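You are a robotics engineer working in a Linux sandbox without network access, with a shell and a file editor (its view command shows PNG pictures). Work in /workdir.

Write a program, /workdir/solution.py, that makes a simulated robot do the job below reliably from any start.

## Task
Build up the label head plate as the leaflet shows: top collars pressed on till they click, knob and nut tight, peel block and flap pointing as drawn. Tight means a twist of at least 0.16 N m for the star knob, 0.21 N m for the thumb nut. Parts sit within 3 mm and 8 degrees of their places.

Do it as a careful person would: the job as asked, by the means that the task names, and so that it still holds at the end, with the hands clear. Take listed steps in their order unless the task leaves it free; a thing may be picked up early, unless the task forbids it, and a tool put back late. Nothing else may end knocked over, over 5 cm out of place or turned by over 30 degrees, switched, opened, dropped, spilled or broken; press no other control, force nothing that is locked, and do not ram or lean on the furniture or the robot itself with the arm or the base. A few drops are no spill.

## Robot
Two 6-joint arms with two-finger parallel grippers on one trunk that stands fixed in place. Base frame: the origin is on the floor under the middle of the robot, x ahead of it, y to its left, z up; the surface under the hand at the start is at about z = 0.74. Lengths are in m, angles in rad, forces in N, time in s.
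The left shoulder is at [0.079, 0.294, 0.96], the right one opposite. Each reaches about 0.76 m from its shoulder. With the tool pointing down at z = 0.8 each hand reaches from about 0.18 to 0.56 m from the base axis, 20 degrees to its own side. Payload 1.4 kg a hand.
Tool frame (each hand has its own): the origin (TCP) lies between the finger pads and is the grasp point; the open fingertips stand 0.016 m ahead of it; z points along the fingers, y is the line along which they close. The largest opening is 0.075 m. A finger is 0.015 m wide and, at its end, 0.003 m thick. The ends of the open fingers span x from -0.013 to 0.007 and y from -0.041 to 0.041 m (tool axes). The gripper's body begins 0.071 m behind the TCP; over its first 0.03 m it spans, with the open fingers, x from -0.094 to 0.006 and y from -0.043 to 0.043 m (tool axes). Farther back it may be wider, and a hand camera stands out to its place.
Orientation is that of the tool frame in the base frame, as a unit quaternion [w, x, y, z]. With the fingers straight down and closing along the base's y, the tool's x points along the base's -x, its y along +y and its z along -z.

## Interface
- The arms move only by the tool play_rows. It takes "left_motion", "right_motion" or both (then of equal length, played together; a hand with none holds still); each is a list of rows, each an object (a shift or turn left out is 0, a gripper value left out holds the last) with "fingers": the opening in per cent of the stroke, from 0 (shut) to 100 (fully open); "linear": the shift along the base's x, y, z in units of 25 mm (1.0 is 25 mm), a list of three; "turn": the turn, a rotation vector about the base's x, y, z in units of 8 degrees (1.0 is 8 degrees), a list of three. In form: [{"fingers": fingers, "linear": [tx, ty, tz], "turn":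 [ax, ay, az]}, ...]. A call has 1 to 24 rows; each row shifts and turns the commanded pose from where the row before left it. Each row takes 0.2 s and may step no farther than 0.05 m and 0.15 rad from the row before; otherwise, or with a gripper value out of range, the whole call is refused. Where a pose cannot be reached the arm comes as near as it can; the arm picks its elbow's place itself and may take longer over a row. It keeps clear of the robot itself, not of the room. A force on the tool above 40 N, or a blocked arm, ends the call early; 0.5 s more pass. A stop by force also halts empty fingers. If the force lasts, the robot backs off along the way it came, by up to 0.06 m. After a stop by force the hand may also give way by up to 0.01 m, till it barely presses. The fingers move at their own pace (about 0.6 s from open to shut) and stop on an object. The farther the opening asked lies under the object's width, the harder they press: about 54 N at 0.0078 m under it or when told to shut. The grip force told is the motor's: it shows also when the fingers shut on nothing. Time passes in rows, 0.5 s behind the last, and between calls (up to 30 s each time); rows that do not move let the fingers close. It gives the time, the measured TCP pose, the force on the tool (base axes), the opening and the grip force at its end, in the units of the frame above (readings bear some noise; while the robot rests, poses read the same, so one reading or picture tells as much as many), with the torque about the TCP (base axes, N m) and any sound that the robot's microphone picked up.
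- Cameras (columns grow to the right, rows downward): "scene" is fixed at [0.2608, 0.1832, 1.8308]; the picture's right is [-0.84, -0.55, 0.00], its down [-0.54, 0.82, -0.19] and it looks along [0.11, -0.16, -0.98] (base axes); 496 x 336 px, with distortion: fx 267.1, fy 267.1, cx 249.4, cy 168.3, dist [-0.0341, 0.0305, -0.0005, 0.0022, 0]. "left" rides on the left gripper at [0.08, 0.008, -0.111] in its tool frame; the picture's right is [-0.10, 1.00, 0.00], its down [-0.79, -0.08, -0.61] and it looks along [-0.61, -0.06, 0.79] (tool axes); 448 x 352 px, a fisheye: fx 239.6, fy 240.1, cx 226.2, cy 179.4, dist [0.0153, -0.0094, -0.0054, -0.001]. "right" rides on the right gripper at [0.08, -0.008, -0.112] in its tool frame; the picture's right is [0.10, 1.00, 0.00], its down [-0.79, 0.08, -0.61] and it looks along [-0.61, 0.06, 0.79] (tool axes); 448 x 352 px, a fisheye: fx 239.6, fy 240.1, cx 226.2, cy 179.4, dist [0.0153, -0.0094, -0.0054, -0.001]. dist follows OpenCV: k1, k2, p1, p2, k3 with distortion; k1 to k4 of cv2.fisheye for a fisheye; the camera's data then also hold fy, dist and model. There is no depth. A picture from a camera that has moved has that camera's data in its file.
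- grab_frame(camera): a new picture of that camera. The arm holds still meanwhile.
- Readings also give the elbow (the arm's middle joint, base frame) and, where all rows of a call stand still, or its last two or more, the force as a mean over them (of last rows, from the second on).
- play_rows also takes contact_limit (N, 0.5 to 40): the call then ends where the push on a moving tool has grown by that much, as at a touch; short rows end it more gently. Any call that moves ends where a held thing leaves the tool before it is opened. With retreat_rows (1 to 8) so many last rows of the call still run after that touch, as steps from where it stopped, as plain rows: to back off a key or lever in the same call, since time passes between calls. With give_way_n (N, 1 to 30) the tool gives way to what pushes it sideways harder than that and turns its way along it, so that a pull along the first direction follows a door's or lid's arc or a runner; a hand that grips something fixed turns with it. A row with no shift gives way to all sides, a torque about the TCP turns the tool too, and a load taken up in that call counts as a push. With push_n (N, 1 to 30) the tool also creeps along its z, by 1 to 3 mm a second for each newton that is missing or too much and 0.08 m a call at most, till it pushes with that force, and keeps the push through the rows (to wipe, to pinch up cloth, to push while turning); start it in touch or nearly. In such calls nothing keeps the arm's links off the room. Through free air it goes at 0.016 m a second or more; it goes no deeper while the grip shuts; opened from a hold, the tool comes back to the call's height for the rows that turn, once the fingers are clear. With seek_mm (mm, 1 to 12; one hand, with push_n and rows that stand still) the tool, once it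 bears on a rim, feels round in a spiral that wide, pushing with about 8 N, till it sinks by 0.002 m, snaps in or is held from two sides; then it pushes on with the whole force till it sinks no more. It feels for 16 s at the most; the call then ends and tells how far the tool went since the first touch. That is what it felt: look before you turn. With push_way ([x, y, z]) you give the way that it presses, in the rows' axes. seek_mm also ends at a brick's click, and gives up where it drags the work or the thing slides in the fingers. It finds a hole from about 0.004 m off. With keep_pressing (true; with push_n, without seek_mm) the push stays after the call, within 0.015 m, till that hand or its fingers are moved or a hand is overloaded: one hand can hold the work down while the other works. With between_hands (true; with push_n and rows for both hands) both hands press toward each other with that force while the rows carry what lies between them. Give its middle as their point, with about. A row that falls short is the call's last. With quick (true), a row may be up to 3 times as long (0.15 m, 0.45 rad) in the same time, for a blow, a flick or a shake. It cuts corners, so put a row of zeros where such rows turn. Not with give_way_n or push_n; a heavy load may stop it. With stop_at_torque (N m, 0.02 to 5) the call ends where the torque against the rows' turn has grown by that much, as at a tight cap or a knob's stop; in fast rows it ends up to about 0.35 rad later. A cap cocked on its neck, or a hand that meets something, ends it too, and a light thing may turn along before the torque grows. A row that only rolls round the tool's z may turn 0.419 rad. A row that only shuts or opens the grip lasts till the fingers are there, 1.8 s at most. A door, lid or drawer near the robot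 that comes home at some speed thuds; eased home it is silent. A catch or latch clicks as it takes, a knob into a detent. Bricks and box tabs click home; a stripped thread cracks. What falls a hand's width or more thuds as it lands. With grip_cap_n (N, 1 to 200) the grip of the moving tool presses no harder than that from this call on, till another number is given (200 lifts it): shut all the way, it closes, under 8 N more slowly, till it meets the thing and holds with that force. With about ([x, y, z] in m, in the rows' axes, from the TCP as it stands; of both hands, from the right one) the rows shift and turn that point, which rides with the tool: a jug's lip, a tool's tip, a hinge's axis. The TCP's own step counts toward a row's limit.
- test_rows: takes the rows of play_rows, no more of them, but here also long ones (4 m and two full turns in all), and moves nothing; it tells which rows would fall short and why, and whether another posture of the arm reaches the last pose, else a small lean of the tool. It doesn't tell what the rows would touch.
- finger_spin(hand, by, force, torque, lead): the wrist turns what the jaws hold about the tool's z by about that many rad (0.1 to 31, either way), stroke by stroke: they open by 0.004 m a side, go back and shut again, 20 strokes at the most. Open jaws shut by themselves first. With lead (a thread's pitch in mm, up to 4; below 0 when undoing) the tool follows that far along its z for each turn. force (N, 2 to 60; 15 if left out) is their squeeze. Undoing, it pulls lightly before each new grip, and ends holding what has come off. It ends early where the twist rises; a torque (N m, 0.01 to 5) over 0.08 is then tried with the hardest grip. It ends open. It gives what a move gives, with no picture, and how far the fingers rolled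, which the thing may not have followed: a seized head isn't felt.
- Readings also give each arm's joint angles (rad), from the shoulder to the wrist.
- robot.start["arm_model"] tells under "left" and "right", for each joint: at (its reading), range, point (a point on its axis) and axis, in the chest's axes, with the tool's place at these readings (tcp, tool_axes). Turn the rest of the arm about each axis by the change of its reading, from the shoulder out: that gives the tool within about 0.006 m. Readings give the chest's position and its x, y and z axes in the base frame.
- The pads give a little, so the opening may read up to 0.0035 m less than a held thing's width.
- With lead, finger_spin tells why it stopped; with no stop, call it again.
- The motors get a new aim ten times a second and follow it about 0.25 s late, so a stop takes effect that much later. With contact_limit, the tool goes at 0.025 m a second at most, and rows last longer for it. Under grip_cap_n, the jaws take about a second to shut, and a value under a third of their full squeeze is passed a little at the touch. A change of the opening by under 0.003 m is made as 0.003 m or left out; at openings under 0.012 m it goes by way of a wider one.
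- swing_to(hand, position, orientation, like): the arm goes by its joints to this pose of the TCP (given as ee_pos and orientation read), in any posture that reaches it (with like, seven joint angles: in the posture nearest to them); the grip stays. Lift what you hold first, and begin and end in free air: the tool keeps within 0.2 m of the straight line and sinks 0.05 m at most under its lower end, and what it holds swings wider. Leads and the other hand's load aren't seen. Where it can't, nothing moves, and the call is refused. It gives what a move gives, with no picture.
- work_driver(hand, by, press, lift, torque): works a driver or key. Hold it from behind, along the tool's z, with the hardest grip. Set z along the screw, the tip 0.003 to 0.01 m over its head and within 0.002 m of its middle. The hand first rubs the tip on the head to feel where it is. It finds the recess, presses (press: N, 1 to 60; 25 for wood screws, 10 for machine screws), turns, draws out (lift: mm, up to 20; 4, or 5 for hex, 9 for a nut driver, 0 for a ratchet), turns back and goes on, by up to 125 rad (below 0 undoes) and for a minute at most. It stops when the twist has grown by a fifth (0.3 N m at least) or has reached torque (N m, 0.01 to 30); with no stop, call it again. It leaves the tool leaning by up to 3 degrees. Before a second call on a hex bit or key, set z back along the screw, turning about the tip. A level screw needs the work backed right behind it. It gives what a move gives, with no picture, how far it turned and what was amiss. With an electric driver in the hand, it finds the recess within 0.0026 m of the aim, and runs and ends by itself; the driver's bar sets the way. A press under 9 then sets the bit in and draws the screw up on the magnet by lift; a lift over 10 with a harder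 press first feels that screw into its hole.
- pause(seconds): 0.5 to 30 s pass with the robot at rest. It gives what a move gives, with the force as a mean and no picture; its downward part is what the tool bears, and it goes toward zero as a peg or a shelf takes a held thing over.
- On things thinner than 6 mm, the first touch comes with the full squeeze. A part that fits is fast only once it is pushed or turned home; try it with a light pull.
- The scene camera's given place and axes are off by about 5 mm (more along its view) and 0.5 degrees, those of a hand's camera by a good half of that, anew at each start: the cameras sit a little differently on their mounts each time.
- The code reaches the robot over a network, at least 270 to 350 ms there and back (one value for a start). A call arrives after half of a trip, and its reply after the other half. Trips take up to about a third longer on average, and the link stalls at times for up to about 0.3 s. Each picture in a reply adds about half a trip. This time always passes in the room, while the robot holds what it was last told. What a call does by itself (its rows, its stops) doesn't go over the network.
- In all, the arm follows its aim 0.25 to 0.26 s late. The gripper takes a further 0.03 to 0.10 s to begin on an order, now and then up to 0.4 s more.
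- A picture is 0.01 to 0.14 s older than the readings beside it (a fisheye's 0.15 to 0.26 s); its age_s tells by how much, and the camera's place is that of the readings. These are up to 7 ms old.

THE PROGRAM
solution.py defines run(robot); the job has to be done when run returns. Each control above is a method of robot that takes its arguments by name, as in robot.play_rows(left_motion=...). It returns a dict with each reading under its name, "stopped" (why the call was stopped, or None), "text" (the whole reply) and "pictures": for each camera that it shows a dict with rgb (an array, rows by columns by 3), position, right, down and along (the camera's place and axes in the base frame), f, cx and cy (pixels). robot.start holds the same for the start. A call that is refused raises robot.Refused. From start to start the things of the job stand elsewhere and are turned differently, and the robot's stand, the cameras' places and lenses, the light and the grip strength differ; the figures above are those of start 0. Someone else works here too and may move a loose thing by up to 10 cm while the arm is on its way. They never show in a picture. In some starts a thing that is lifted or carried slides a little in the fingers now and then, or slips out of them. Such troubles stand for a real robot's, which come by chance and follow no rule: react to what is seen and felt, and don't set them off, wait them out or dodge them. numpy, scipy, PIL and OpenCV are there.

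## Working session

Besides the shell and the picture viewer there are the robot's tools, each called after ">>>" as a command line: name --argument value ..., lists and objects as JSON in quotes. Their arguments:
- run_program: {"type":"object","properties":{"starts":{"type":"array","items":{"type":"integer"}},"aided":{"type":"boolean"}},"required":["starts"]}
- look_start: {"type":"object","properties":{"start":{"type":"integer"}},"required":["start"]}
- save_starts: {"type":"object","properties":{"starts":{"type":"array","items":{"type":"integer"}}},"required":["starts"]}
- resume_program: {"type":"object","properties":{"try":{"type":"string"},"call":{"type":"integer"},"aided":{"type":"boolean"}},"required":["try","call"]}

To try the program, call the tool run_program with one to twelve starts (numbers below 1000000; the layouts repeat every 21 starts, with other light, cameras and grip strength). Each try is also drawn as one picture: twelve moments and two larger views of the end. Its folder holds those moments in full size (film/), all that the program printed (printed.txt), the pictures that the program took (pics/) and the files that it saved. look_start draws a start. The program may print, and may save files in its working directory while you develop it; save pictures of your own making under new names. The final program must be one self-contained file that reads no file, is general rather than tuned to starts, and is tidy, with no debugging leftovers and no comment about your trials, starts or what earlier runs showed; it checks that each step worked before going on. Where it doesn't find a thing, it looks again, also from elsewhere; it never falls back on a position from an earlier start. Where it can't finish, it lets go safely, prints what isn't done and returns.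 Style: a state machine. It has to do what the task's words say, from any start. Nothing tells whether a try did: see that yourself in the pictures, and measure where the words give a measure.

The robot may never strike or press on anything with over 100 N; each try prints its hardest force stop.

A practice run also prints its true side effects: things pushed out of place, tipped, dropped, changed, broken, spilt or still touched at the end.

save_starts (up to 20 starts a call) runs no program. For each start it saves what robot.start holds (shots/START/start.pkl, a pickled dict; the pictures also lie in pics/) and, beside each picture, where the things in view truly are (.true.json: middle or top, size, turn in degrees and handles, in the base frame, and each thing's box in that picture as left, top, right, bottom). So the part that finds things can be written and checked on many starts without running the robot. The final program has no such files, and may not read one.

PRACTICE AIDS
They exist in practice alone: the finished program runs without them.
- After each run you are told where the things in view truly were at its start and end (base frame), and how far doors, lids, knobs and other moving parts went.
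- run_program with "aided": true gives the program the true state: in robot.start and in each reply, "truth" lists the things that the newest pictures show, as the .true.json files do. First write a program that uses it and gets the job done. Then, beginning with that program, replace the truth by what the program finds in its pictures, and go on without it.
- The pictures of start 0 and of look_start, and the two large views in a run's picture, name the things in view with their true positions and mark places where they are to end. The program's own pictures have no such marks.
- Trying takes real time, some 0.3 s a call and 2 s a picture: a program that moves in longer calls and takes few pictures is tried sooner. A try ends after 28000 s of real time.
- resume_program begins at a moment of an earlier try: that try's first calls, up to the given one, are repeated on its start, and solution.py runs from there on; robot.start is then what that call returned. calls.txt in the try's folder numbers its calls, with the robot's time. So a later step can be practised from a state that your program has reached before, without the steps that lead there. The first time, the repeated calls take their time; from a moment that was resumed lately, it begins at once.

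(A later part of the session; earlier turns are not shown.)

```bash
cd /workdir && cat src/50_arm.py src/60_bench.py
```

```text
# ----------------------------------------------------------------------------------------------
# Arms: true poses in, rows out
# ----------------------------------------------------------------------------------------------

STROKE = 0.075
ROW_SHIFT, ROW_TURN = 0.025, 8 * DEG
CALL_ROWS, SETTLING_ROWS = 24, 5
TRUNK_FRONT = 0.17
TRAVEL_HEIGHT = TABLE + 0.13
JOINT_STIFFNESS = np.array([80.0, 80.0, 80.0, 10.0, 10.0, 10.0])
JOINT_OFFSET = np.array([0.6, 0.8, 0.8, 3.0, 3.0, 3.0]) * DEG
JOINT_PLAY = np.array([0.13, 0.1, 0.12, 0.22, 0.16, 0.16]) * DEG


def eased(course, step=0.028):
    """Poses along course(0..1), one for each row, that start and end gently."""
    samples = [course(share) for share in np.linspace(0, 1, 9)]
    twists = np.array([a.twist_to(b) for a, b in zip(samples, samples[1:])])
    rows = 8 * max(np.linalg.norm(twists[:, :3], axis=1).max() / step,
                   np.linalg.norm(twists[:, 3:], axis=1).max() / 0.085)
    shares = np.linspace(0, 1, math.ceil(rows + min(1.0, 5 * rows) + 1e-6) + 1)[1:]
    return [course(share) for share in shares ** 2 * (3 - 2 * shares)]


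def line(start, goal, step=0.028):
    twist = start.twist_to(goal)
    return eased(lambda share: start.nudged(twist * share), step)


def trunk_room(reading):
    return reading.apply(np.r_[PALM.corners, HAND_CAMERA.corners])[:, 0].min() - TRUNK_FRONT


class Arm:
    def __init__(self, robot, side, belief):
        self.robot, self.side, self.belief = robot, side, belief
        start = robot.start
        chest = Pose(np.array(start["chest axes"]).T, start["chest position"])
        self.chain = Chain(start["arm_model"][side], chest)
        self.stand = belief.new(Pose.level(np.zeros(3)), spread(14, 6, 0.3, 0))
        self.offsets = belief.new(np.zeros(6), JOINT_OFFSET)
        self.play = belief.new(np.zeros(6), JOINT_PLAY)
        self.joints = self.chain.zero
        self.inward = -np.sign(self.chain.base[1])
        self.calibrated = self.parked = self.dropped = False
        self.clicks = 0
        self._read(start)
        self.aim = self.reading
        self.nominal_mount = self.reading.inverse() @ camera_pose(start["pictures"][side])
        self.mount = belief.new(self.nominal_mount, spread(3, 3, 0.3, 0.3))
        self.inputs = {self.stand, self.offsets, self.play}
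        self.camera_inputs = self.inputs | {self.mount}

    def _read(self, reply):
        w, x, y, z = reply[self.side + "_orientation"]
        self._take_reading(Pose(Rotation.from_quat([x, y, z, w]).as_matrix(), reply[self.side + "_ee_pos"]))
        self.gap, self.squeeze = reply[self.side + "_finger_gap"], reply[self.side + "_grasp_force"]
        self.moment = np.array(reply[self.side + "_moment"])
        self.clicks += "snap" in (reply.get("heard") or "")

    def _take_reading(self, reading):
        joints, _ = self.chain.solve(reading)
        kept = np.exp(-np.maximum(np.abs(joints - self.joints) / DEG - 0.15, 0.0) / 3)
        self.play.value = self.play.value * kept
        self.belief.fade(self.play, kept, JOINT_PLAY)
        self.reading, self.joints = reading, joints

    @property
    def pose(self):
        """Where the tool truly is."""
        return self.pose_at(self.joints)

    @property
    def camera(self):
        return self.pose @ self.mount.value

    @property
    def base(self):
        return self.stand.value.apply(self.chain.base) * [1, 1, 0]

    def azimuth(self, point):
        return bearing(point - self.base)

    def radius(self, points):
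        return np.linalg.norm((points - self.base)[..., :2], axis=-1)

    def pose_at(self, joints):
        return self.stand.value @ self.chain.forward(joints + self.offsets.value + self.play.value)

    def joints_for(self, pose):
        return self.chain.solve(self.stand.value.inverse() @ pose)[0] - self.offsets.value - self.play.value

    def spare(self, pose):
        """How much farther the arm could stretch at this pose; below 0 if it cannot take it."""
        joints, stretch = self.chain.solve(self.stand.value.inverse() @ pose)
        joints -= self.offsets.value
        if stretch < 0 or self.chain.room(joints) < 3 * DEG:
            return -1.0
        reading = self.chain.forward(joints)
        return min(stretch, self.chain.solve(reading)[1]) if trunk_room(reading) > 0 else -1.0

    def reading_for(self, pose):
        return self.chain.forward(self.chain.limited(self.joints_for(pose)))

    def reaches(self, pose):
        return self.spare(pose) > 10 * MM

    def straining(self, pose, force):
        """The pose to aim at so that the soft joints, held at `pose`, push with this force."""
        joints = self.joints_for(pose)
        tool, points, axes = self.chain.frames(joints + self.offsets.value)
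        torques = (np.cross(tool.p - points, force) * axes).sum(axis=1)
        return self.pose_at(joints + torques / JOINT_STIFFNESS)

    def look(self):
        """A picture taken after the arm has come to rest."""
        for _ in range(4):
            before = self.reading
            picture = self.robot.grab_frame(camera=self.side)["pictures"][self.side]
            self._take_reading(camera_pose(picture) @ self.nominal_mount.inverse())
            if np.linalg.norm(self.reading.p - before.p) < 0.45 * MM:
                break
        return View(self, picture)

    def play_rows(self, twists, gap, options):
        """Plays one call and keeps track of the aim; tells whether nothing stopped it and no row fell short."""
        rows = [{"linear": (twist[:3] / ROW_SHIFT).tolist(), "turn": (twist[3:] / ROW_TURN).tolist()}
                for twist in twists]
        if gap is not None:
            rows[0]["fingers"] = float(np.clip(100 * gap / STROKE, 0, 100))
        reply = self.robot.play_rows(**{self.side + "_motion": rows}, **options)
        self._read(reply)
        short = re.search(r"out of reach.*?row (\d+).*?short by ([\d.]+) m", reply["text"])
        if short:
            *twists, last = twists[:int(short[1])]
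            twists.append(last * max(0.0, 1 - float(short[2]) / (np.linalg.norm(last[:3]) + 1e-9)))
        for twist in twists:
            self.aim = self.aim.nudged(twist)
        if reply["stopped"]:
            self.aim = self.reading
        self.dropped = "left the tool" in (reply["stopped"] or "")
        return not reply["stopped"] and "out of reach" not in reply["text"]

    def follow(self, poses, gap=None, heed=0.6, **options):
        """One row to each of the true poses. The next move makes up for the share `heed` of the miss."""
        aims = [self.aim] + [self.reading_for(pose) for pose in poses]
        twists = []
        for twist in (a.twist_to(b) for a, b in zip(aims, aims[1:])):
            count = 1 + int(max(np.linalg.norm(twist[:3]) / 0.048, np.linalg.norm(twist[3:]) / 0.145))
            twists += [twist / count] * count
        done = all(self.play_rows(twists[first:first + CALL_ROWS], gap, options)
                   for first in range(0, len(twists), CALL_ROWS))
        if done:
            self.aim = aims[-1].nudged(aims[-1].twist_to(self.reading) * heed)
        return done

    @property
    def target(self):
        """The true pose from which the next rows start."""
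        return self.pose_at(self.chain.solve(self.aim)[0])

    def arc(self, start, goal):
        """A way by the joints that never sinks under the straight one."""
        first, last = self.joints_for(start), self.joints_for(goal)

        def course(share):
            pose = self.pose_at(first + (last - first) * share)
            return pose.raised(max(0.0, start.p[2] + (goal.p[2] - start.p[2]) * share - pose.p[2]))

        return eased(course)

    def slide(self, goal, step=0.028, gap=None, **options):
        return self.follow(line(self.target, goal, step) + [goal] * SETTLING_ROWS, gap, **options)

    def travel(self, goal, gap=None):
        """Straight up, across, and down to the goal; after a stop once more, by way of a place farther out."""
        self.parked = False
        for detour in (0.0, 0.04):
            start = self.target
            lifted, above = (pose.raised(max(0.0, TRAVEL_HEIGHT - pose.p[2])) for pose in (start, goal))
            lifted = lifted.shifted([detour, 0, 0])
            way = line(start, lifted) + self.arc(lifted, above) + line(above, goal)
            if self.follow(way + [goal] * SETTLING_ROWS, gap) or self.dropped:
                break

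    def park(self):
        if not self.parked:
            heading = -self.inward * 65 * DEG
            self.travel(Pose.tool(self.base + 0.28 * direction(heading) + UP * (TABLE + 0.21), heading))
            self.parked = True

    def relax(self):
        """Stops pushing: aims at where the tool is."""
        if np.linalg.norm(self.target.twist_to(self.pose) / [1, 1, 1, 6, 6, 6]) > 6 * MM:
            self.follow(line(self.target, self.pose, 0.02), heed=0.0)

    def set_gap(self, gap):
        return self.follow([self.target] * 2, gap, heed=0.0)


# ----------------------------------------------------------------------------------------------
# The bench: where everything is
# ----------------------------------------------------------------------------------------------

SWEET_RAY = np.array([0.0, -0.305, 0.952])
STRAY_RATING, CLEAR_RATING = 0.55, 0.85
FARTHEST, LEAFLET_AHEAD = 0.7, 0.665
PLATE_SLACK, NUDGE = spread(8, 0, 0, 3), spread(3, 0.5, 0, 6)
SLIPS = [np.array([4 * MM, 0.3 * MM, 5 * MM, 0, 0, 0]), np.array([4 * MM, 0.3 * MM, 5 * MM, 0, 10 * DEG, 4 * DEG])]


class TableMap:
    """Where bare table has been seen."""

    PITCH, CORNER, CELLS = 5 * MM, np.array([0.05, -0.85]), (160, 340)

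    def __init__(self):
        self.bare = np.zeros(self.CELLS, bool)
        cells = np.moveaxis(np.indices(self.CELLS), 0, -1).reshape(-1, 2)
        self.points = at_height(self.CORNER + cells * self.PITCH, TABLE)

    def add(self, view):
        near = np.flatnonzero(np.linalg.norm((self.points - view.camera.p)[:, :2], axis=1) < 0.33)
        points = view.camera.local(self.points[near])
        self.bare.flat[near] |= view.shows(points, margin=4 * MM) & is_table(view.sample(view.project(points)))

    @property
    def near_edge(self):
        return self.CORNER[0] + self.PITCH * np.argmax(self.bare.sum(axis=1) > 50)

    def under(self, plate):
        return (np.abs(plate.local(self.points)[:, :2]) < PLATE.corners.max(axis=0)[:2]).all(axis=1).reshape(self.CELLS)

    def clearances(self, plate):
        """Each cell's signed distance from the table's edge and from what stands there, but for the plate."""
        self.bare |= self.under(plate)
        taken = cv2.morphologyEx(np.uint8(~self.bare), cv2.MORPH_OPEN, np.ones((5, 5), np.uint8))
        outside, inside = (cv2.distanceTransform(cells, cv2.DIST_L2, 5) for cells in (1 - taken, taken))
        return (outside - inside) * self.PITCH

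    def read(self, grid, points):
        cells = np.clip(np.round((points[..., :2] - self.CORNER) / self.PITCH), 0, np.subtract(self.CELLS, 1))
        return grid[cells[..., 0].astype(int), cells[..., 1].astype(int)]


class Bench:
    def __init__(self, robot):
        self.belief = Belief()
        self.arms = [Arm(robot, side, self.belief) for side in ("right", "left")]
        self.plate = Thing(PLATE, self.belief)
        self.parts = [Thing(step.shape, self.belief) for step in LEAFLET]
        self.map = TableMap()
        self.blanks = []

    def loose(self, shape=None):
        return [part for part in self.parts if part.found and not part.parent and shape in (None, part.shape)]

    @staticmethod
    def stands(part):
        """Whether a loose part is upright on the table, a tray or the plate."""
        return part.pose.lean < TIPPED and np.abs(part.pose.p[2] - [TABLE, TRAY_FLOOR, PLATE_TOP]).min() < 2 * MM

    def blanks_near(self, point):
        """How often the fingers have sought a part near this point in vain."""
        return sum(np.linalg.norm((point - blank)[:2]) < 35 * MM for blank in self.blanks)

    def within_bounds(self, point):
        return point[0] > self.map.near_edge + 15 * MM and min(arm.radius(point) for arm in self.arms) < FARTHEST

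    def others(self, thing):
        """The things that may hide this one or be in the way near it."""
        return [other for other in (self.plate, *self.parts) if other.found and other is not thing
                and (PLATE in (thing.shape, other.shape) or np.linalg.norm(other.pose.p - thing.pose.p) < 0.16)]

    def use(self, arm):
        """Gives the arm the room to itself."""
        for other in self.arms:
            if other is not arm:
                other.park()

    def viewpoint(self, arm, point, distance, roll, tilt):
        """A pose from which the camera sees the point well above the fingers, or as nearly so as it can."""
        heading, ray = arm.azimuth(point), arm.mount.value.R @ SWEET_RAY
        for short in np.arange(0.0, 0.3, 0.03):
            aim = point + direction(heading) * short * np.sign(0.42 - arm.radius(point))
            for lean in (tilt, *np.array([0, 10, -10, 20, 30]) * DEG):
                tool = Pose.tool(np.zeros(3), heading + roll, lean)
                tool = tool.shifted(aim - tool.apply(arm.mount.value.p + ray * distance))
                tool = tool.raised(max(0.0, TRAVEL_HEIGHT - tool.p[2]))
                if arm.reaches(tool):
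                    return tool
        return None

    def look_at(self, arm, point, distance=0.3, roll=0.0, tilt=0.0):
        """Takes a picture of the point, if there is a viewpoint, and learns from the plate in it."""
        pose = self.viewpoint(arm, point, distance, roll, tilt)
        if pose is None:
            return None
        self.use(arm)
        arm.travel(pose, None if any(part.parent is arm for part in self.parts) else STROKE)
        return self.observe(arm, self.plate)

    def observe(self, arm, *things):
        """Takes a picture and follows the given things in it. The plate is only sought if it is among them."""
        view = arm.look()
        view.seen = {self.plate: self.follow_plate(view, self.plate in things)}
        view.seen.update({thing: self.follow_part(view, thing) for thing in things if thing is not self.plate})
        return view

    def follow_plate(self, view, seek):
        """Whether the plate was seen; None if too little of it should show to tell."""
        plate, arm, others = self.plate, view.arm, self.others(self.plate)
        if plate.found and arm.calibrated:
            fit = fit_thing(view, plate, others)
            if fit.expected < 35:
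                return None
            if fit.good and fit.surprise < 4.5:
                fit.fuse_into(plate)
                return True
            if not seek:
                return False
            fit = fit_thing(view, plate, others, PLATE_SLACK)
            if fit.good and fit.count > 55:
                plate.loosen(PLATE_SLACK)
                fit.fuse_into(plate)
                return True
        fit = sight_plate(view, [], plate.pose.yaw if plate.found else None)
        if not fit:
            return False
        if arm.calibrated or not plate.found:
            seen = view.camera @ fit.pose
            plate.put(Pose.level([*seen.p[:2], PLATE_TOP], seen.yaw), spread(50, 0.5, 0.1, 20))
        fit.fuse_into(plate)
        arm.calibrated = True
        return True

    def follow_part(self, view, part):
        """Whether the part was seen where it is believed to be; None if too little of it should show."""
        others, held = self.others(part), isinstance(part.parent, Arm)
        fit, slack = fit_thing(view, part, others), np.zeros(6)
        if fit.share < 0.25 or fit.count < 12:
            return None
        for wider in SLIPS if held else [NUDGE]:
            if fit.quality < 0.8 or fit.surprise > 4:
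                moved = fit_thing(view, part, others, wider)
                margin = -0.05 if fit.surprise > 4 else 0.25 if held and not slack.any() else 0.15
                if moved.plausible and moved.quality > fit.quality + margin:
                    fit, slack = moved, wider
        if fit.plausible:
            part.loosen(slack)
            fit.fuse_into(part)
        return fit.plausible

    def sits(self, view, part, step):
        """Whether the picture shows the part at the place of the step, all the way down."""
        seated, others = part.variable.value, self.others(part)
        turns = np.arange(0, part.shape.period, 12 * DEG) if step.any_yaw and part.shape.period else [0.0]

        def fit_turned(turn):
            part.put(seated @ Pose.level(np.zeros(3), turn), spread(0.3, 4, 0, 4 * bool(part.shape.period)), self.plate)
            return fit_thing(view, part, others)

        fit = fit_turned(max(turns, key=lambda turn: fit_turned(turn).quality))
        shown = fit.plausible and fit.share > 0.4
        if shown:
            fit.fuse_into(part)
        miss = seated.twist_to(part.variable.value)
        part.put(Pose.level(seated.p, part.variable.value.yaw), np.zeros(6), self.plate)
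        return shown and abs(miss[2]) < 3 * MM and (step.any_yaw or abs(miss[5]) < 8 * DEG)

    def on_plate(self, points):
        return PLATE.prisms[0].distance(self.plate.pose.local(points) * [1, 1, 0] - UP * MM) < 0

    def floor_at(self, view, shape, pose):
        """The height of what a part at this place lies on."""
        if self.on_plate(pose.apply(shape.middle)):
            return PLATE_TOP
        around = view.camera.local(at_height(pose.apply(1.4 * shape.surface[::3] - 0.4 * shape.middle), TRAY_FLOOR))
        return TABLE if is_table(view.sample(view.project(around))).mean() > 0.4 else TRAY_FLOOR

    def take_stock(self, view, centre, radius):
        """Learns which loose parts stand around the centre, and forgets those that are gone."""
        self.map.add(view)
        camera = view.camera
        fits = [fit for fit in sight_parts(view, self.floor_at, centre, radius)
                for middle in [(camera @ fit.pose).apply(fit.shape.middle)]
                if self.within_bounds(middle) and not self.blanks_near(middle)
                and not any(overlap(fit.shape, camera @ fit.pose, part.shape, part.pose)
                            for part in self.parts if part.found and (part.parent or not self.stands(part)))]
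        for part in self.loose():
            if any(overlap(fit.shape, camera @ fit.pose, part.shape, part.pose) for fit in fits):
                part.found = False
            elif np.linalg.norm((part.pose.p - centre)[:2]) < radius:
                fit = fit_thing(view, part, self.others(part), spread(2, 1, 0, 3))
                part.found = fit.share < 0.7 or fit.plausible
        for fit in fits:
            self.register(fit)

    def register(self, fit):
        """Takes a sighting for a part that is still missing, or else for one that was seen much less well."""
        part = min((part for part in self.parts if part.shape is fit.shape and not part.parent),
                   key=lambda part: part.merit * part.found, default=None)
        if part and part.merit * part.found < fit.merit - 0.15:
            seen = fit.view.camera @ fit.pose
            part.put(Pose.level([*seen.p[:2], self.floor_at(fit.view, fit.shape, seen)], seen.yaw),
                     spread(10, 0.4, 0.1, 10 if fit.shape.period else 0), merit=fit.merit)
            if fit.view.joints is fit.view.arm.joints:
                fit.fuse_into(part)
            else:
                part.constrain(part.pose, spread(3, 1, 1, 3))

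    def strays(self, views, shape, centre, radius, hints=()):
        """Ratings and poses, the best first, of what may be a part of this shape that is not accounted for."""
        known = [thing for thing in (self.plate, *self.parts) if thing.found]

        def unclaimed(pose):
            core = pose.apply(shape.middle + 0.5 * (shape.surface[::3] - shape.middle))
            inside = [solid.distance(thing.pose.local(core)) < 0 for thing in known for solid in thing.shape.solids]
            return np.any(inside, axis=0).mean() < 0.3

        def mistakable(middle):
            return any(np.linalg.norm((part.pose.apply(part.shape.middle) - middle)[:2]) < 12 * MM
                       for part in known if part.shape is shape or part in self.loose())

        guesses = [(0, pose) for pose in hints]
        for first, view in enumerate(views[:2]):
            poses = suspects(view, self.floor_at, shape, centre, radius)
            guesses += [(first, pose) for pose in poses if unclaimed(pose)]
        strays = []
        for first, guess in guesses:
            near = [thing for thing in known if thing is self.plate or np.linalg.norm(thing.pose.p - guess.p) < 0.1]
            rating, pose = fit_across(views[first:] + views[:first], shape, guess, near)
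            middle, lift = pose.apply(shape.middle), shape.underside(pose) - self.floor_at(views[0], shape, pose)
            rating -= np.interp(lift / MM, [-10, -5, -2, 3, 8, 55, 60], [0.5, 0.25, 0, 0, 0.15, 0.15, 1])
            rating -= 0.15 * self.blanks_near(middle) + 0.15 * (middle[0] > LEAFLET_AHEAD) + 0.25 * mistakable(middle)
            if rating > STRAY_RATING and unclaimed(pose) and self.within_bounds(middle):
                strays.append((rating, pose))
        return sorted(strays, key=lambda item: -item[0])

    def look_around(self, point, distance, turn, tilt):
        """Pictures of the point from three sides."""
        arm = min(self.arms, key=lambda arm: arm.radius(point))
        views = [self.look_at(arm, point, distance, (roll + turn) * DEG, tilt) for roll in (0, 62, -62)]
        return [view for view in views if view]

    def recover(self, step, point, turn):
        """Looks for the step's part around the point: from above for its place, then aslant for its attitude."""
        shape, point = step.shape, at_height(point[None], TABLE)[0]
        part = next((part for part in self.parts if part.shape is shape and not part.found), None)
        views = self.look_around(point, 0.22, turn, 0.0) if part else []
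        on_post = [self.plate.pose @ step.on_plate(height, yaw) for yaw in step.yaws[step.yaws <= shape.period]
                   for height in np.arange(step.seat, step.entries[0], 7 * MM)]
        strays = views and self.strays(views, shape, point, 0.13, on_post)
        if not strays:
            return False
        spot = strays[0][1].apply(shape.middle)
        closer = self.look_around(spot, 0.25, turn, 30 * DEG)
        strays = self.strays(closer + views, shape, spot, 0.03, [pose for _, pose in strays[:4]])
        if not strays:
            return False
        pose = strays[0][1]
        if shape.reversible and pose.lean > math.pi / 2:
            pose = pose @ Pose(rotation([math.pi, 0, 0]), UP * shape.height)
        floor = self.floor_at(views[0], shape, pose)
        if pose.lean < TIPPED and pose.p[2] < floor + 4 * MM:
            part.put(Pose.level([*pose.p[:2], floor], pose.yaw), spread(3, 0.4, 0.1, 3))
        else:
            part.put(pose if pose.lean > TIPPED else Pose.level(pose.p, pose.yaw), spread(2, 2, 3, 3))
        return True

    def room(self):
        """Each map cell's distance from the table's edge and from all that stands there, but for the plate."""
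        room = self.map.clearances(self.plate.pose)
        for part in self.loose():
            away = np.linalg.norm((self.map.points - part.pose.apply(part.shape.middle))[:, :2], axis=1)
            room = np.minimum(room, away.reshape(room.shape) - part.shape.half_diagonal)
        return room

    def ground(self, point):
        """Points on the table, the plate and the trays around the point, but not where the fingers go."""
        away = np.linalg.norm((self.map.points - point)[:, :2], axis=1)
        near = (away > 55 * MM) & (away < 0.19)
        points, bare = self.map.points[near], self.map.clearances(self.plate.pose).ravel()[near] > 0
        return np.c_[points[:, :2], np.where(self.on_plate(points), PLATE_TOP, np.where(bare, TABLE, TRAY_RIM))]

    def obstacles(self, point, without=None):
        """Points on the things that rise above this point nearby."""
        things = [thing for thing in (self.plate, *self.parts)
                  if thing.found and thing is not without and not isinstance(thing.parent, Arm)]
        points = np.vstack([thing.pose.apply(thing.shape.surface) for thing in things])
        return points[(np.linalg.norm((points - point)[:, :2], axis=1) < 0.17) & (points[:, 2] > point[2] + 2 * MM)]
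```

```bash
cd /workdir && cat src/70_plan.py src/80_skills.py
```

```text
# ----------------------------------------------------------------------------------------------
# Planning: grasps, placings, and where to pull the plate
# ----------------------------------------------------------------------------------------------

PICK_ROOM, RELEASE_ROOM, TIGHT_ROOM, FREE_ROOM = 22 * MM, 12 * MM, 8 * MM, 20 * MM
APPROACH = 55 * MM
TILTS = np.array([0, 8, 16, 22, 28, 33, 38]) * DEG
RIGHTING_TILTS = np.arange(-36, 49, 6) * DEG
FAR_TILT, FAR_ROLLS = 44 * DEG, np.array([10, -10, 16, -16, 22, -22]) * DEG
EASY_REACH = 0.44
CLICK_FORCE = 26.0
HANDLES = np.array([*((*post, 30) for post in POSTS), (*PIN, 15)]) * MM
GYRATION = 0.1


def crowding(tool, gap, obstacles):
    """The cost of the hand's nearness to other things; infinite if it would touch them."""
    solids = hand_solids(tool, gap) + [(HAND_CAMERA, tool)]
    room = min(solid.distance(pose.local(obstacles)).min(initial=1.0) for solid, pose in solids)
    return math.inf if room < 2 * MM else max(0.0, 2 - room / (5 * MM))


def pinches(tool, width, opening, obstacles):
    """Whether the fingers would meet something else as they close from the opening to the width."""
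    points = tool.local(obstacles)
    aside = np.abs(points[:, 1])
    points[:, 1] = aside - np.clip(aside, width / 2, opening / 2)
    return FINGERS[0].distance(points).min(initial=1.0) < 2 * MM


def rim_cost(table_map, clearances, tool, opening):
    """The cost of a fingertip near a tray's rim; infinite if the fingers would close on the rim."""
    if fingers_low(tool, opening) > TRAY_RIM:
        return 0.0
    tips = tool.apply([PAD + [0, side * (opening / 2 + 2 * MM), 0] for side in (-1, 1)])
    inner, outer = np.sort(table_map.read(clearances, tips))
    if inner < 0 and outer > -8 * MM and outer - inner > 12 * MM:
        return math.inf
    return 2.0 * (inner < 8 * MM and outer > -12 * MM)


def swing_of(arm, tool):
    """How far the hand is turned from the arm's plane, counter-clockwise."""
    return wrap(bearing(tool.R[:, 1]) - math.pi / 2 - arm.azimuth(tool.p))


def awkwardness(arm, tool):
    return (swing_of(arm, tool) / (60 * DEG)) ** 2 + angle_between(tool.R[:, 2], -UP) / (15 * DEG)


def overreach(arm, low, high):
    """The cost of working with a nearly straight arm, whose force readings and aim are poor."""
    spare = min(arm.spare(low), arm.spare(high))
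    return math.inf if spare < 0 else max(0.0, 2 - spare / (16 * MM)) ** 2


class Grasp:
    """One way for an arm to take a part: the heading is relative to the part, if that is oblong."""

    def __init__(self, arm, part, grip, room, heading, tilt, roll):
        self.arm, self.part, self.grip = arm, part, grip
        self.heading, self.tilt, self.roll = heading, tilt, roll
        self.origin = part.pose
        self.opening = min(STROKE, grip.width + room)

    def tool_at(self, pose):
        shape, grip = self.part.shape, self.grip
        tool = grip_at(pose.apply(grip.point), self.heading + pose.yaw * shape.oblong, self.tilt, self.roll)
        return tool.raised(max(0.0, shape.underside(pose) + grip.clearance - fingers_low(tool, grip.width)))

    @property
    def tool(self):
        return self.tool_at(self.part.pose)


def hand_side(shape, hold):
    """Where the hand is in the frame of a part that it holds; for an oblong part, across its length."""
    return unit(-hold.R[2] * [not shape.oblong, 1, 1] + [0, 1e-3, 0])


def grips_for(shape, pose, cramped):
    """The grips to try, with their costs. Where room is short, also skewed ones and some off the middle."""
    shifts = [0, -15, 15, -30, 30] if cramped and shape is PEEL_BLOCK else [0]
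    if pose.lean < TIPPED:
        return [(abs(shift) / 10, GRIPS[shape].moved(shift)) for shift in shifts]
    ways = [(0, shift) for shift in shifts] + [(skew, 0) for skew in range(-75, 91, 15) if cramped and skew]
    return [(abs(skew) / 5 + abs(shift) / 10, tipped_grip(shape, pose, skew, shift)) for skew, shift in ways]


def grasp_options(arms, part, pose, cramped, far):
    """The grasps to try, with their costs. Where the heading is bound, only a roll lets the hand reach farther."""
    tilts = RIGHTING_TILTS if pose.lean > TIPPED else [*TILTS, FAR_TILT] if far else TILTS
    for arm, (cost, grip) in itertools.product(arms, grips_for(part.shape, pose, cramped)):
        headings, rolls = grip.headings, FAR_ROLLS if far else [0.0]
        if headings is None:
            headings, rolls = arm.azimuth(pose.p) + np.arange(-90, 91, 15) * DEG, [0.0]
        if grip.width + TIGHT_ROOM < STROKE:
            for angles in itertools.product(headings, tilts, rolls):
                grasp = Grasp(arm, part, grip, TIGHT_ROOM if cramped else PICK_ROOM, *angles)
                yield cost + abs(grasp.roll) / (6 * DEG), grasp


def grasps(bench, part, pose, may_roll=True):
    """The grasps that are in reach and clear with the part at this pose, with their costs, cheapest first.
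    A tipped part is best taken from the side of its top."""
    shape = part.shape
    point = at_height(pose.apply([shape.middle]), shape.underside(pose))[0]
    arms = [arm for arm in bench.arms if arm.calibrated and arm.radius(point) < FARTHEST]
    things, clearances = bench.obstacles(point, part), bench.map.clearances(bench.plate.pose)
    for cramped, far in [(False, False), (True, False)] + [(False, True)] * may_roll:
        obstacles, rated = np.r_[things, bench.ground(point)] if far or pose.lean > TIPPED else things, []
        for cost, grasp in grasp_options(arms, part, pose, cramped, far):
            tool, width = grasp.tool_at(pose), min(grasp.grip.width, GRIPS[shape].width)
            cost += overreach(grasp.arm, tool, tool.raised(APPROACH)) / (1 if far else 2)
            if cost < math.inf and not pinches(tool, width, grasp.opening, things):
                cost += awkwardness(grasp.arm, tool) + crowding(tool, grasp.opening, obstacles)
                cost += rim_cost(bench.map, clearances, tool, grasp.opening)
                upper = hand_side(shape, tool.inverse() @ pose)[2]
                cost += max(0.0, math.acos(abs(upper) if shape.reversible else upper) - 40 * DEG) / (3 * DEG)
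                if cost < math.inf:
                    rated.append((cost, grasp))
        if rated:
            return sorted(rated, key=lambda item: item[0])
    return []


def best_placing(bench, arm, part, hold, step):
    """The cost and the yaw of the best way to fit the part, held as `hold` in the tool's frame."""
    plate = bench.plate.pose
    obstacles = bench.obstacles(plate.apply(step.place + UP * step.seat), part)
    tools = [(plate @ step.on_plate(step.rest, yaw) @ hold.inverse(), yaw) for yaw in step.yaws]
    rated = sorted(((awkwardness(arm, tool), tool, yaw) for tool, yaw in tools), key=lambda item: item[0])
    best = math.inf, None
    for cost, tool, yaw in rated:
        if cost < best[0]:
            cost += 1.5 * overreach(arm, tool, tool.raised(hover_height(step) - step.rest))
        if cost < best[0]:
            cost += crowding(tool, GRIPS[part.shape].width + RELEASE_ROOM, obstacles)
            if step.clicks:
                cost += max(0.0, -trunk_room(arm.reading_for(arm.straining(tool, -UP * CLICK_FORCE))) / (3 * MM) - 10)
            best = min(best, (cost, yaw), key=lambda item: item[0])
    return best


def hover_height(step):
    return max(step.entries[0] + 20 * MM, 70 * MM)


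def distrust(grasp, shunned):
    """The cost of a grasp whose heading is like those that have failed."""
    return 1.5 * sum(abs(wrap(grasp.heading - heading, math.pi)) < 25 * DEG for heading in shunned)


def best_grasp(bench, part, pose, step, shunned=()):
    """The cost of the best grasp with which the part goes straight to its place, and that grasp."""
    best = math.inf, None
    for cost, grasp in grasps(bench, part, pose, may_roll=False):
        cost += distrust(grasp, shunned)
        if cost < best[0] and grasp.arm.radius(bench.plate.pose.apply(step.place)) < 0.62:
            cost += best_placing(bench, grasp.arm, part, grasp.tool_at(pose).inverse() @ pose, step)[0]
            best = min(best, (cost, grasp), key=lambda item: item[0])
    return best


def free_points(bench, arm, part, step, room):
    """Points on the bare table with room around them, the handiest for this arm and the step first."""
    points = bench.map.points.reshape(*TableMap.CELLS, 3)[::5, ::5].reshape(-1, 3)
    goal = bench.plate.pose.apply(step.place)
    fitter = min(bench.arms, key=lambda each: each.radius(goal))
    points = points[(bench.map.read(room, points) > min(part.shape.half_diagonal, 28 * MM) + FREE_ROOM)
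                    & (points[:, 0] > 0.27) & (arm.radius(points) < 0.56) & (fitter.radius(points) < 0.56)]
    cost = np.abs(fitter.radius(points) - 0.36) + np.abs(arm.radius(points) - 0.4)
    points = points[np.argsort(cost + 0.2 * np.linalg.norm(points - goal, axis=1))][:120]
    return points[::1 + len(points) // 45]


def withdrawn(tool):
    """The pose in which a hand that lies on its side has drawn its lower finger from under a part."""
    roll = tool.R[2, 1]
    return tool.shifted(-45 * MM * roll * unit(tool.R[:, 1] * [1, 1, 0])) if abs(roll) > 0.55 else tool


def over_table(tool, gap, height=0.0):
    """How far the tool has to rise for its fingers to be at least this high over the table."""
    return max(0.0, TABLE + height - fingers_low(tool, gap))


def righting_attitudes(shape, side):
    """The attitudes, the most upright first, to which a hand on this side of a part can turn it over the table,
    and in which it stays or falls towards upright when it is let go."""
    axis, step = unit(np.cross(side, UP)), 3 * DEG
    leans = np.arange(0, math.pi, step)
    if shape.reversible and side[2] < 0:
        leans, step = math.pi - leans, -step
    return [rotation(axis * lean) for lean in leans if abs(angle_between(side, UP) - lean) < 66 * DEG
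            and np.diff([shape.mass_height(rotation(axis * (lean + k * step))) for k in range(3)]).min() > 0]


def resting_pose(bench, arm, part, step, gap, askew):
    """A pose on the bare table at which the arm can leave the held part, as upright as the hand allows."""
    shape, hold, opening = part.shape, part.variable.value, gap + RELEASE_ROOM
    from_plate = PLATE.prisms[0].distance(at_height(bench.plate.pose.local(bench.map.points), -MM))
    room = np.minimum(bench.room(), from_plate.reshape(TableMap.CELLS))
    spots = [(point, np.r_[bench.obstacles(point), bench.ground(point)])
             for point in free_points(bench, arm, part, step, room)]
    for attitude, (point, obstacles) in itertools.product(righting_attitudes(shape, hand_side(shape, hold)), spots):
        rated = []
        for yaw in np.arange(0, 360, 30) * DEG:
            pose = shape.lying(rotation(UP * yaw) @ attitude, point)
            pose = pose.raised(over_table(pose @ hold.inverse(), gap))
            tool = pose @ hold.inverse()
            if (bench.map.read(room, pose.apply(shape.surface)).min() > FREE_ROOM - 5 * MM
                    and overreach(arm, tool, tool.raised(APPROACH)) < 2):
                opened = tool.raised(over_table(tool, opening, 2.5 * MM))
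                nearness = max(crowding(each, opening, obstacles) for each in (opened, withdrawn(opened)))
                rated.append((awkwardness(arm, tool) / 2 + nearness, pose))
        rated = sorted((item for item in rated if item[0] < math.inf), key=lambda item: item[0])
        rated = [(cost + best_grasp(bench, part, shape.lying(rotation(UP * pose.yaw), point), step)[0], pose)
                 for cost, pose in rated[:None if shape.oblong else 1]]
        cost, pose = min(rated, key=lambda item: item[0], default=(math.inf, None))
        if pose and (askew or cost < math.inf):
            return pose
    return None


def placed(states, points):
    """Points of the plate's frame on the table, for plate states (x, y, yaw) of any batch shape."""
    turn = np.exp(1j * states[..., 2:])
    flat = states[..., :1] + 1j * states[..., 1:2] + turn * (points[:, 0] + 1j * points[:, 1])
    return np.stack([flat.real, flat.imag, np.zeros(flat.shape)], axis=-1)


def pulled(states, handle, shifts):
    """The plate's states after its handle is shifted a little; friction makes its middle trail behind."""
    before = placed(states, handle[None])[..., 0, :2]
    lever = before - states[..., :2]
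    turn = (lever[..., 0] * shifts[..., 1] - lever[..., 1] * shifts[..., 0]) / (GYRATION ** 2 + handle @ handle)
    turned = np.concatenate([np.zeros(shifts.shape), (states[..., 2] + turn)[..., None]], axis=-1)
    turned[..., :2] = before + shifts - placed(turned, handle[None])[..., 0, :2]
    return turned


def toil(bench, steps, states):
    """How hard the steps are with the plate in each of these states."""
    total = 0.0
    for step in steps:
        places = placed(states, (step.place + GRIPS[step.shape].point * (not step.any_yaw))[None])[..., 0, :]
        parts = bench.loose(step.shape)
        strict = step.twist or step.shape in (PEEL_BLOCK, FLAP)
        costs = []
        for arm in bench.arms:
            stretch = np.maximum(arm.radius(places) - EASY_REACH + 0.02 * bool(step.twist), 0.0)
            fetching = np.mean([np.clip(15 * (arm.radius(part.pose.p) - 0.53), 0, 2) for part in parts] or [0])
            costs.append(stretch * (100 if strict else 6) + np.maximum(stretch - 0.09, 0.0) * 100 + fetching)
        total = total + np.min(costs, axis=0) + 100 * np.maximum((0.3 if strict else 0.28) - places[..., 0], 0.0)
    return total


def plate_state(bench):
    return np.array([*bench.plate.pose.p[:2], bench.plate.pose.yaw])


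class Leeway:
    """The room that the plate has on the table."""

    OUTLINE = np.r_[PLATE.prisms[0].rim[::5], PLATE.prisms[0].top]

    def __init__(self, bench):
        self.map, self.grid = bench.map, bench.room()
        self.at_first = self.map.read(self.grid, placed(plate_state(bench), self.OUTLINE))

    def room(self, states):
        """The least clearance in each state; a point that is tight from the first only counts if it gets tighter."""
        room = self.map.read(self.grid, placed(states, self.OUTLINE))
        return np.where(room < self.at_first - 4 * MM, room, np.inf).min(axis=-1)


def best_pull(bench, steps, last):
    """The arm, handle and shift of a pull that is worth its while, alone or with one more after it; or None."""
    start, leeway = plate_state(bench)[None], Leeway(bench)
    handles = HANDLES if any(step.shape is PEEL_BLOCK for step in steps) else HANDLES[:len(POSTS)]
    ways = np.array([direction(angle)[:2] for angle in np.arange(0, 360, 15) * DEG]) * 0.015

    def pulls(states):
        """All clear straight pulls from the states: origin, arm, handle, shift, effort and the new state."""
        for (side, arm), (number, handle) in itertools.product(enumerate(bench.arms), enumerate(handles[:, :2])):
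            now, shifts = np.repeat(states, len(ways), axis=0), np.tile(ways, (len(states), 1))
            origins, room = np.repeat(np.arange(len(states)), len(ways)), np.full(len(now), 30 * MM)
            for count in range(1, 25):
                grip = placed(now, handle[None])[:, 0]
                now = pulled(now, handle, shifts)
                room = np.minimum(room, leeway.room(now))
                clear = (room > 7 * MM) & (arm.radius(grip) < 0.56) & (grip[:, 0] > 0.26)
                now, shifts, origins, room = now[clear], shifts[clear], origins[clear], room[clear]
                if count % 2 == 0:
                    effort = 1 + 0.03 * count + (30 * MM - room) / (15 * MM)
                    yield np.c_[origins, np.full((len(now), 2), [side, number]), shifts * count, effort, now]

    first = np.vstack(list(pulls(start)))
    if not len(first):
        return None
    costs = first[:, 5] + toil(bench, steps, first[:, 6:])
    first, costs = first[np.argsort(first[:, 5])], costs[np.argsort(first[:, 5])]
    _, distinct = np.unique(np.round(first[:, 6:] / [0.025, 0.025, 0.15]), axis=0, return_index=True)
    second = np.vstack(list(pulls(first[distinct, 6:])))
    origins = distinct[second[:, 0].astype(int)]
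    if not last:
        np.minimum.at(costs, origins, first[origins, 5] + 0.5 + second[:, 5] + toil(bench, steps, second[:, 6:]))
    if costs.min() > toil(bench, steps, start)[0] - 0.5:
        return None
    _, side, number, *shift = first[costs.argmin(), :5]
    return bench.arms[int(side)], handles[int(number)], np.array([*shift, 0.0])


# ----------------------------------------------------------------------------------------------
# Skills
# ----------------------------------------------------------------------------------------------

DRAG_FORCE, DRAG_GAIN = 8.0, 0.13 / MM
POST_OPENING = 55 * MM
ENTERED = 3.5 * MM
WIDTH_LEEWAY = 3.5 * MM
LEAST_SQUEEZE = 10.0
PRESS_FORCES = [8, 16, 21, 26, 30, 34]
SEATED_TWIST = 0.2
FIRM_TWIST = 0.5


def drag_plate(bench, arm, handle, shift):
    """Takes the plate by a post and slides it, stretch by stretch, for as long as its way looks clear."""
    plate, leeway = bench.plate, Leeway(bench)

    def least_tilt(point):
        return next((tilt for tilt in TILTS for tool in [grip_at(point, arm.azimuth(point), tilt)]
                     if overreach(arm, tool, tool.raised(APPROACH)) < 1), TILTS[-1])

    def tool_at(share):
        point = origin + shift * share
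        return grip_at(point, arm.azimuth(point), np.interp(share, [0, 1], tilts))

    def state_with_post_at(point):
        state, step = plate_state(bench), (point - plate.pose.apply(handle))[:2] / 10
        for _ in range(10):
            state = pulled(state, handle[:2], step)
        return state

    origin = plate.pose.apply(handle)
    tilts = [least_tilt(origin), least_tilt(origin + shift)]
    bench.use(arm)
    arm.travel(tool_at(0).raised(APPROACH), POST_OPENING)
    if not bench.observe(arm, plate).seen[plate] or np.linalg.norm(plate.pose.apply(handle) - origin) > 10 * MM:
        return
    origin = plate.pose.apply(handle)
    arm.slide(tool_at(0), 0.015)
    arm.set_gap(0.0)
    force = unit(shift) * DRAG_FORCE
    for share in [*np.linspace(0, 1, 1 + math.ceil(np.linalg.norm(shift) / 0.05))[1:], 1, 1]:
        goal = origin + shift * share
        if arm.gap < 4 * MM or leeway.room(state_with_post_at(goal)) < 0:
            break
        arm.slide(arm.straining(tool_at(share), force), 0.012, heed=0.0)
        state = state_with_post_at(arm.pose.apply(PAD))
        plate.put(Pose.level([*state[:2], PLATE_TOP], state[2]), spread(5, 0.5, 0.1, 4))
        bench.observe(arm, plate)
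        miss = (goal - arm.pose.apply(PAD)) * [1, 1, 0]
        force += miss * DRAG_GAIN
        if (share == 1 and miss @ unit(shift) < 6 * MM) or np.linalg.norm(force) > 2.5 * DRAG_FORCE:
            break
    arm.relax()
    arm.set_gap(POST_OPENING)
    arm.slide(arm.pose.raised(APPROACH), 0.015)
    plate.loosen(spread(4, 0, 0, 2))


class Hold:
    """A part in an arm's fingers, on its way to the place of a step."""

    def __init__(self, bench, grasp, step):
        self.bench, self.arm, self.part, self.grip, self.step = bench, grasp.arm, grasp.part, grasp.grip, step
        self.width, self.roll = grasp.grip.width, grasp.roll
        self.askew = grasp.origin.lean > TIPPED or grasp.roll != 0
        self.yaw = 0.0
        self.attempts = 0
        self.earlier_clicks = self.arm.clicks

    @property
    def clicked(self):
        return self.arm.clicks > self.earlier_clicks

    @property
    def firm(self):
        return abs(self.arm.gap - self.width) < WIDTH_LEEWAY and self.arm.squeeze > LEAST_SQUEEZE

    @property
    def height(self):
        """How high the part's underside is over the plate."""
        return self.bench.plate.pose.local(self.part.pose.apply(self.grip.point * [1, 1, 0]))[2]

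    def tool_for(self, pose):
        return pose @ self.part.variable.value.inverse()

    def tool(self, height, turn=0.0):
        """The tool's pose that has the part upright at this height over its place."""
        return self.tool_for(self.bench.plate.pose @ self.step.on_plate(height, self.yaw + turn))

    def close(self):
        """Shuts the fingers, which centre and square the part between them; tells whether they hold it."""
        self.arm.set_gap(0.0)
        if self.askew and self.arm.gap > 5 * MM:
            self.width = self.arm.gap
        if self.firm:
            pose, axis = self.part.pose, unit(np.cross(self.arm.pose.R[:, 1], UP))
            self.part.variable.value = pose.turned(pose.apply(self.grip.point), axis * self.roll)
            self.part.attach(self.arm)
            self.part.loosen(np.array([0.5 * MM, 3 * MM, 0.5 * MM, 1 * DEG, 0.7 * DEG, 1 * DEG]))
            held = self.part.variable.value
            self.part.constrain(held.shifted(held.apply(self.grip.point) * [0, -1, 0]),
                                np.array([np.inf, 0.3 * MM, np.inf, np.inf, np.inf, np.inf]))
        return self.firm

    def adopt_post(self):
        """Whether the part is on its post already; if so, it keeps its turn as far as the step allows."""
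        step, pose = self.step, self.bench.plate.pose.inverse() @ self.part.pose
        self.yaw = min(step.yaws, key=lambda yaw: abs(wrap(yaw - pose.yaw)))
        return (not self.askew and np.linalg.norm((pose.p - step.place)[:2]) < 4 * MM
                and self.height < step.entries[0] - ENTERED and abs(wrap(self.yaw - pose.yaw)) < 20 * DEG)

    def open(self):
        self.arm.relax()
        self.arm.set_gap(self.width + RELEASE_ROOM)

    def look(self):
        """Follows the part and the plate; tells whether the plate is where it is believed to be."""
        return self.bench.observe(self.arm, self.bench.plate, self.part).seen[self.bench.plate] is not False

    def hover(self, height, aside):
        """Brings the part to rest over its place, in two ever shorter moves."""
        for above, pace in ((9 * MM, 0.006), (5 * MM, 0.002)):
            self.arm.slide(self.tool(height + above).shifted(aside), pace, heed=0.5)
            self.look()

    def wriggle(self, start, end, radius, push, aside=0.0):
        """Lowers the part in small circles, so that it finds its post, and ends with the given push."""
        heights = np.r_[np.arange(start, end, -0.6 * MM), np.full(round(1.5 * push), end)]
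        forces = np.interp(range(len(heights)), [0.4 * len(heights), 0.8 * len(heights)], [0.0, push])
        poses = []
        for row, (height, force) in enumerate(zip(heights, forces)):
            swing = radius * min(1.0, (len(heights) - 1 - row) / 2)
            turn = swing * self.step.rocking * math.sin(0.86 * row)
            pose = self.tool(height, turn).shifted(aside + direction(1.26 * row) * swing)
            poses.append(self.arm.straining(pose, -UP * force))
        self.arm.follow(poses + poses[-1:] * SETTLING_ROWS, heed=0.0)

    def touches(self, height):
        """Takes in that the part's underside bears on something at this height."""
        def on_plate():
            return self.bench.plate.pose.inverse() @ self.part.pose

        self.bench.belief.fuse(on_plate, self.part.inputs | self.bench.plate.inputs,
                               on_plate().raised(height - self.height), np.diag([0, 0, (1.0 * MM) ** -2, 0, 0, 0]))

    def press(self):
        """Pushes the part down ever harder, until it clicks; tells whether nothing cut the push short."""
        arm, tool = self.arm, self.tool(self.step.seat)
        done = all(self.clicked or arm.slide(arm.straining(tool, -UP * force), 0.012, heed=0.0)
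                   for force in PRESS_FORCES)
        arm.relax()
        return done

    def free_turn(self, way):
        """How far the hand can turn the part about its post, counter-clockwise for a way of 1."""
        obstacles = self.bench.obstacles(self.tool(self.step.seat).p - UP * 10 * MM, self.part)
        for turn in np.arange(10, 200, 10) * DEG:
            tool = self.tool(self.step.rest, way * turn)
            if (abs(swing_of(self.arm, tool)) > 95 * DEG or not self.arm.reaches(tool)
                    or crowding(tool, self.width + RELEASE_ROOM, obstacles) == math.inf):
                return turn - 10 * DEG
        return turn

    def screw(self, height, angle):
        """Turns the part clockwise down its thread until the twist rises; gives the angle that it went."""
        arm, before = self.arm, self.arm.pose
        way = eased(lambda share: self.tool(height - MM - share * angle / math.tau * THREAD_PITCH, -share * angle))
        arm.follow(way + way[-1:] * 2, heed=0.0, stop_at_torque=0.35)
        went = angle / 2 + wrap(-bearing((arm.pose.R @ before.R.T)[:, 0]) - angle / 2)
        self.yaw -= went
        return went

    def resists_pull(self):
        """Whether the part stays down under a light pull."""
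        start, before = self.arm.pose, self.height
        self.arm.slide(start.raised(15 * MM), 0.006, heed=0.0)
        stays = self.height < before + 6 * MM
        if stays:
            self.arm.slide(start, 0.006, heed=0.0)
        return stays

    def tighten(self):
        """Twists on in small steps, till the twist is firm or grows no more; gives the greatest twist."""
        arm, twists = self.arm, [abs(self.arm.moment[2])]
        while max(twists) < FIRM_TWIST and (len(twists) < 5 or twists[-1] > max(twists[:-3]) + 0.03):
            arm.follow([arm.target.nudged(np.r_[0, 0, 0, -2 * DEG * UP])] * 3, heed=0.0)
            twists.append(abs(arm.moment[2]))
            self.yaw -= 2 * DEG
        return max(twists)
```

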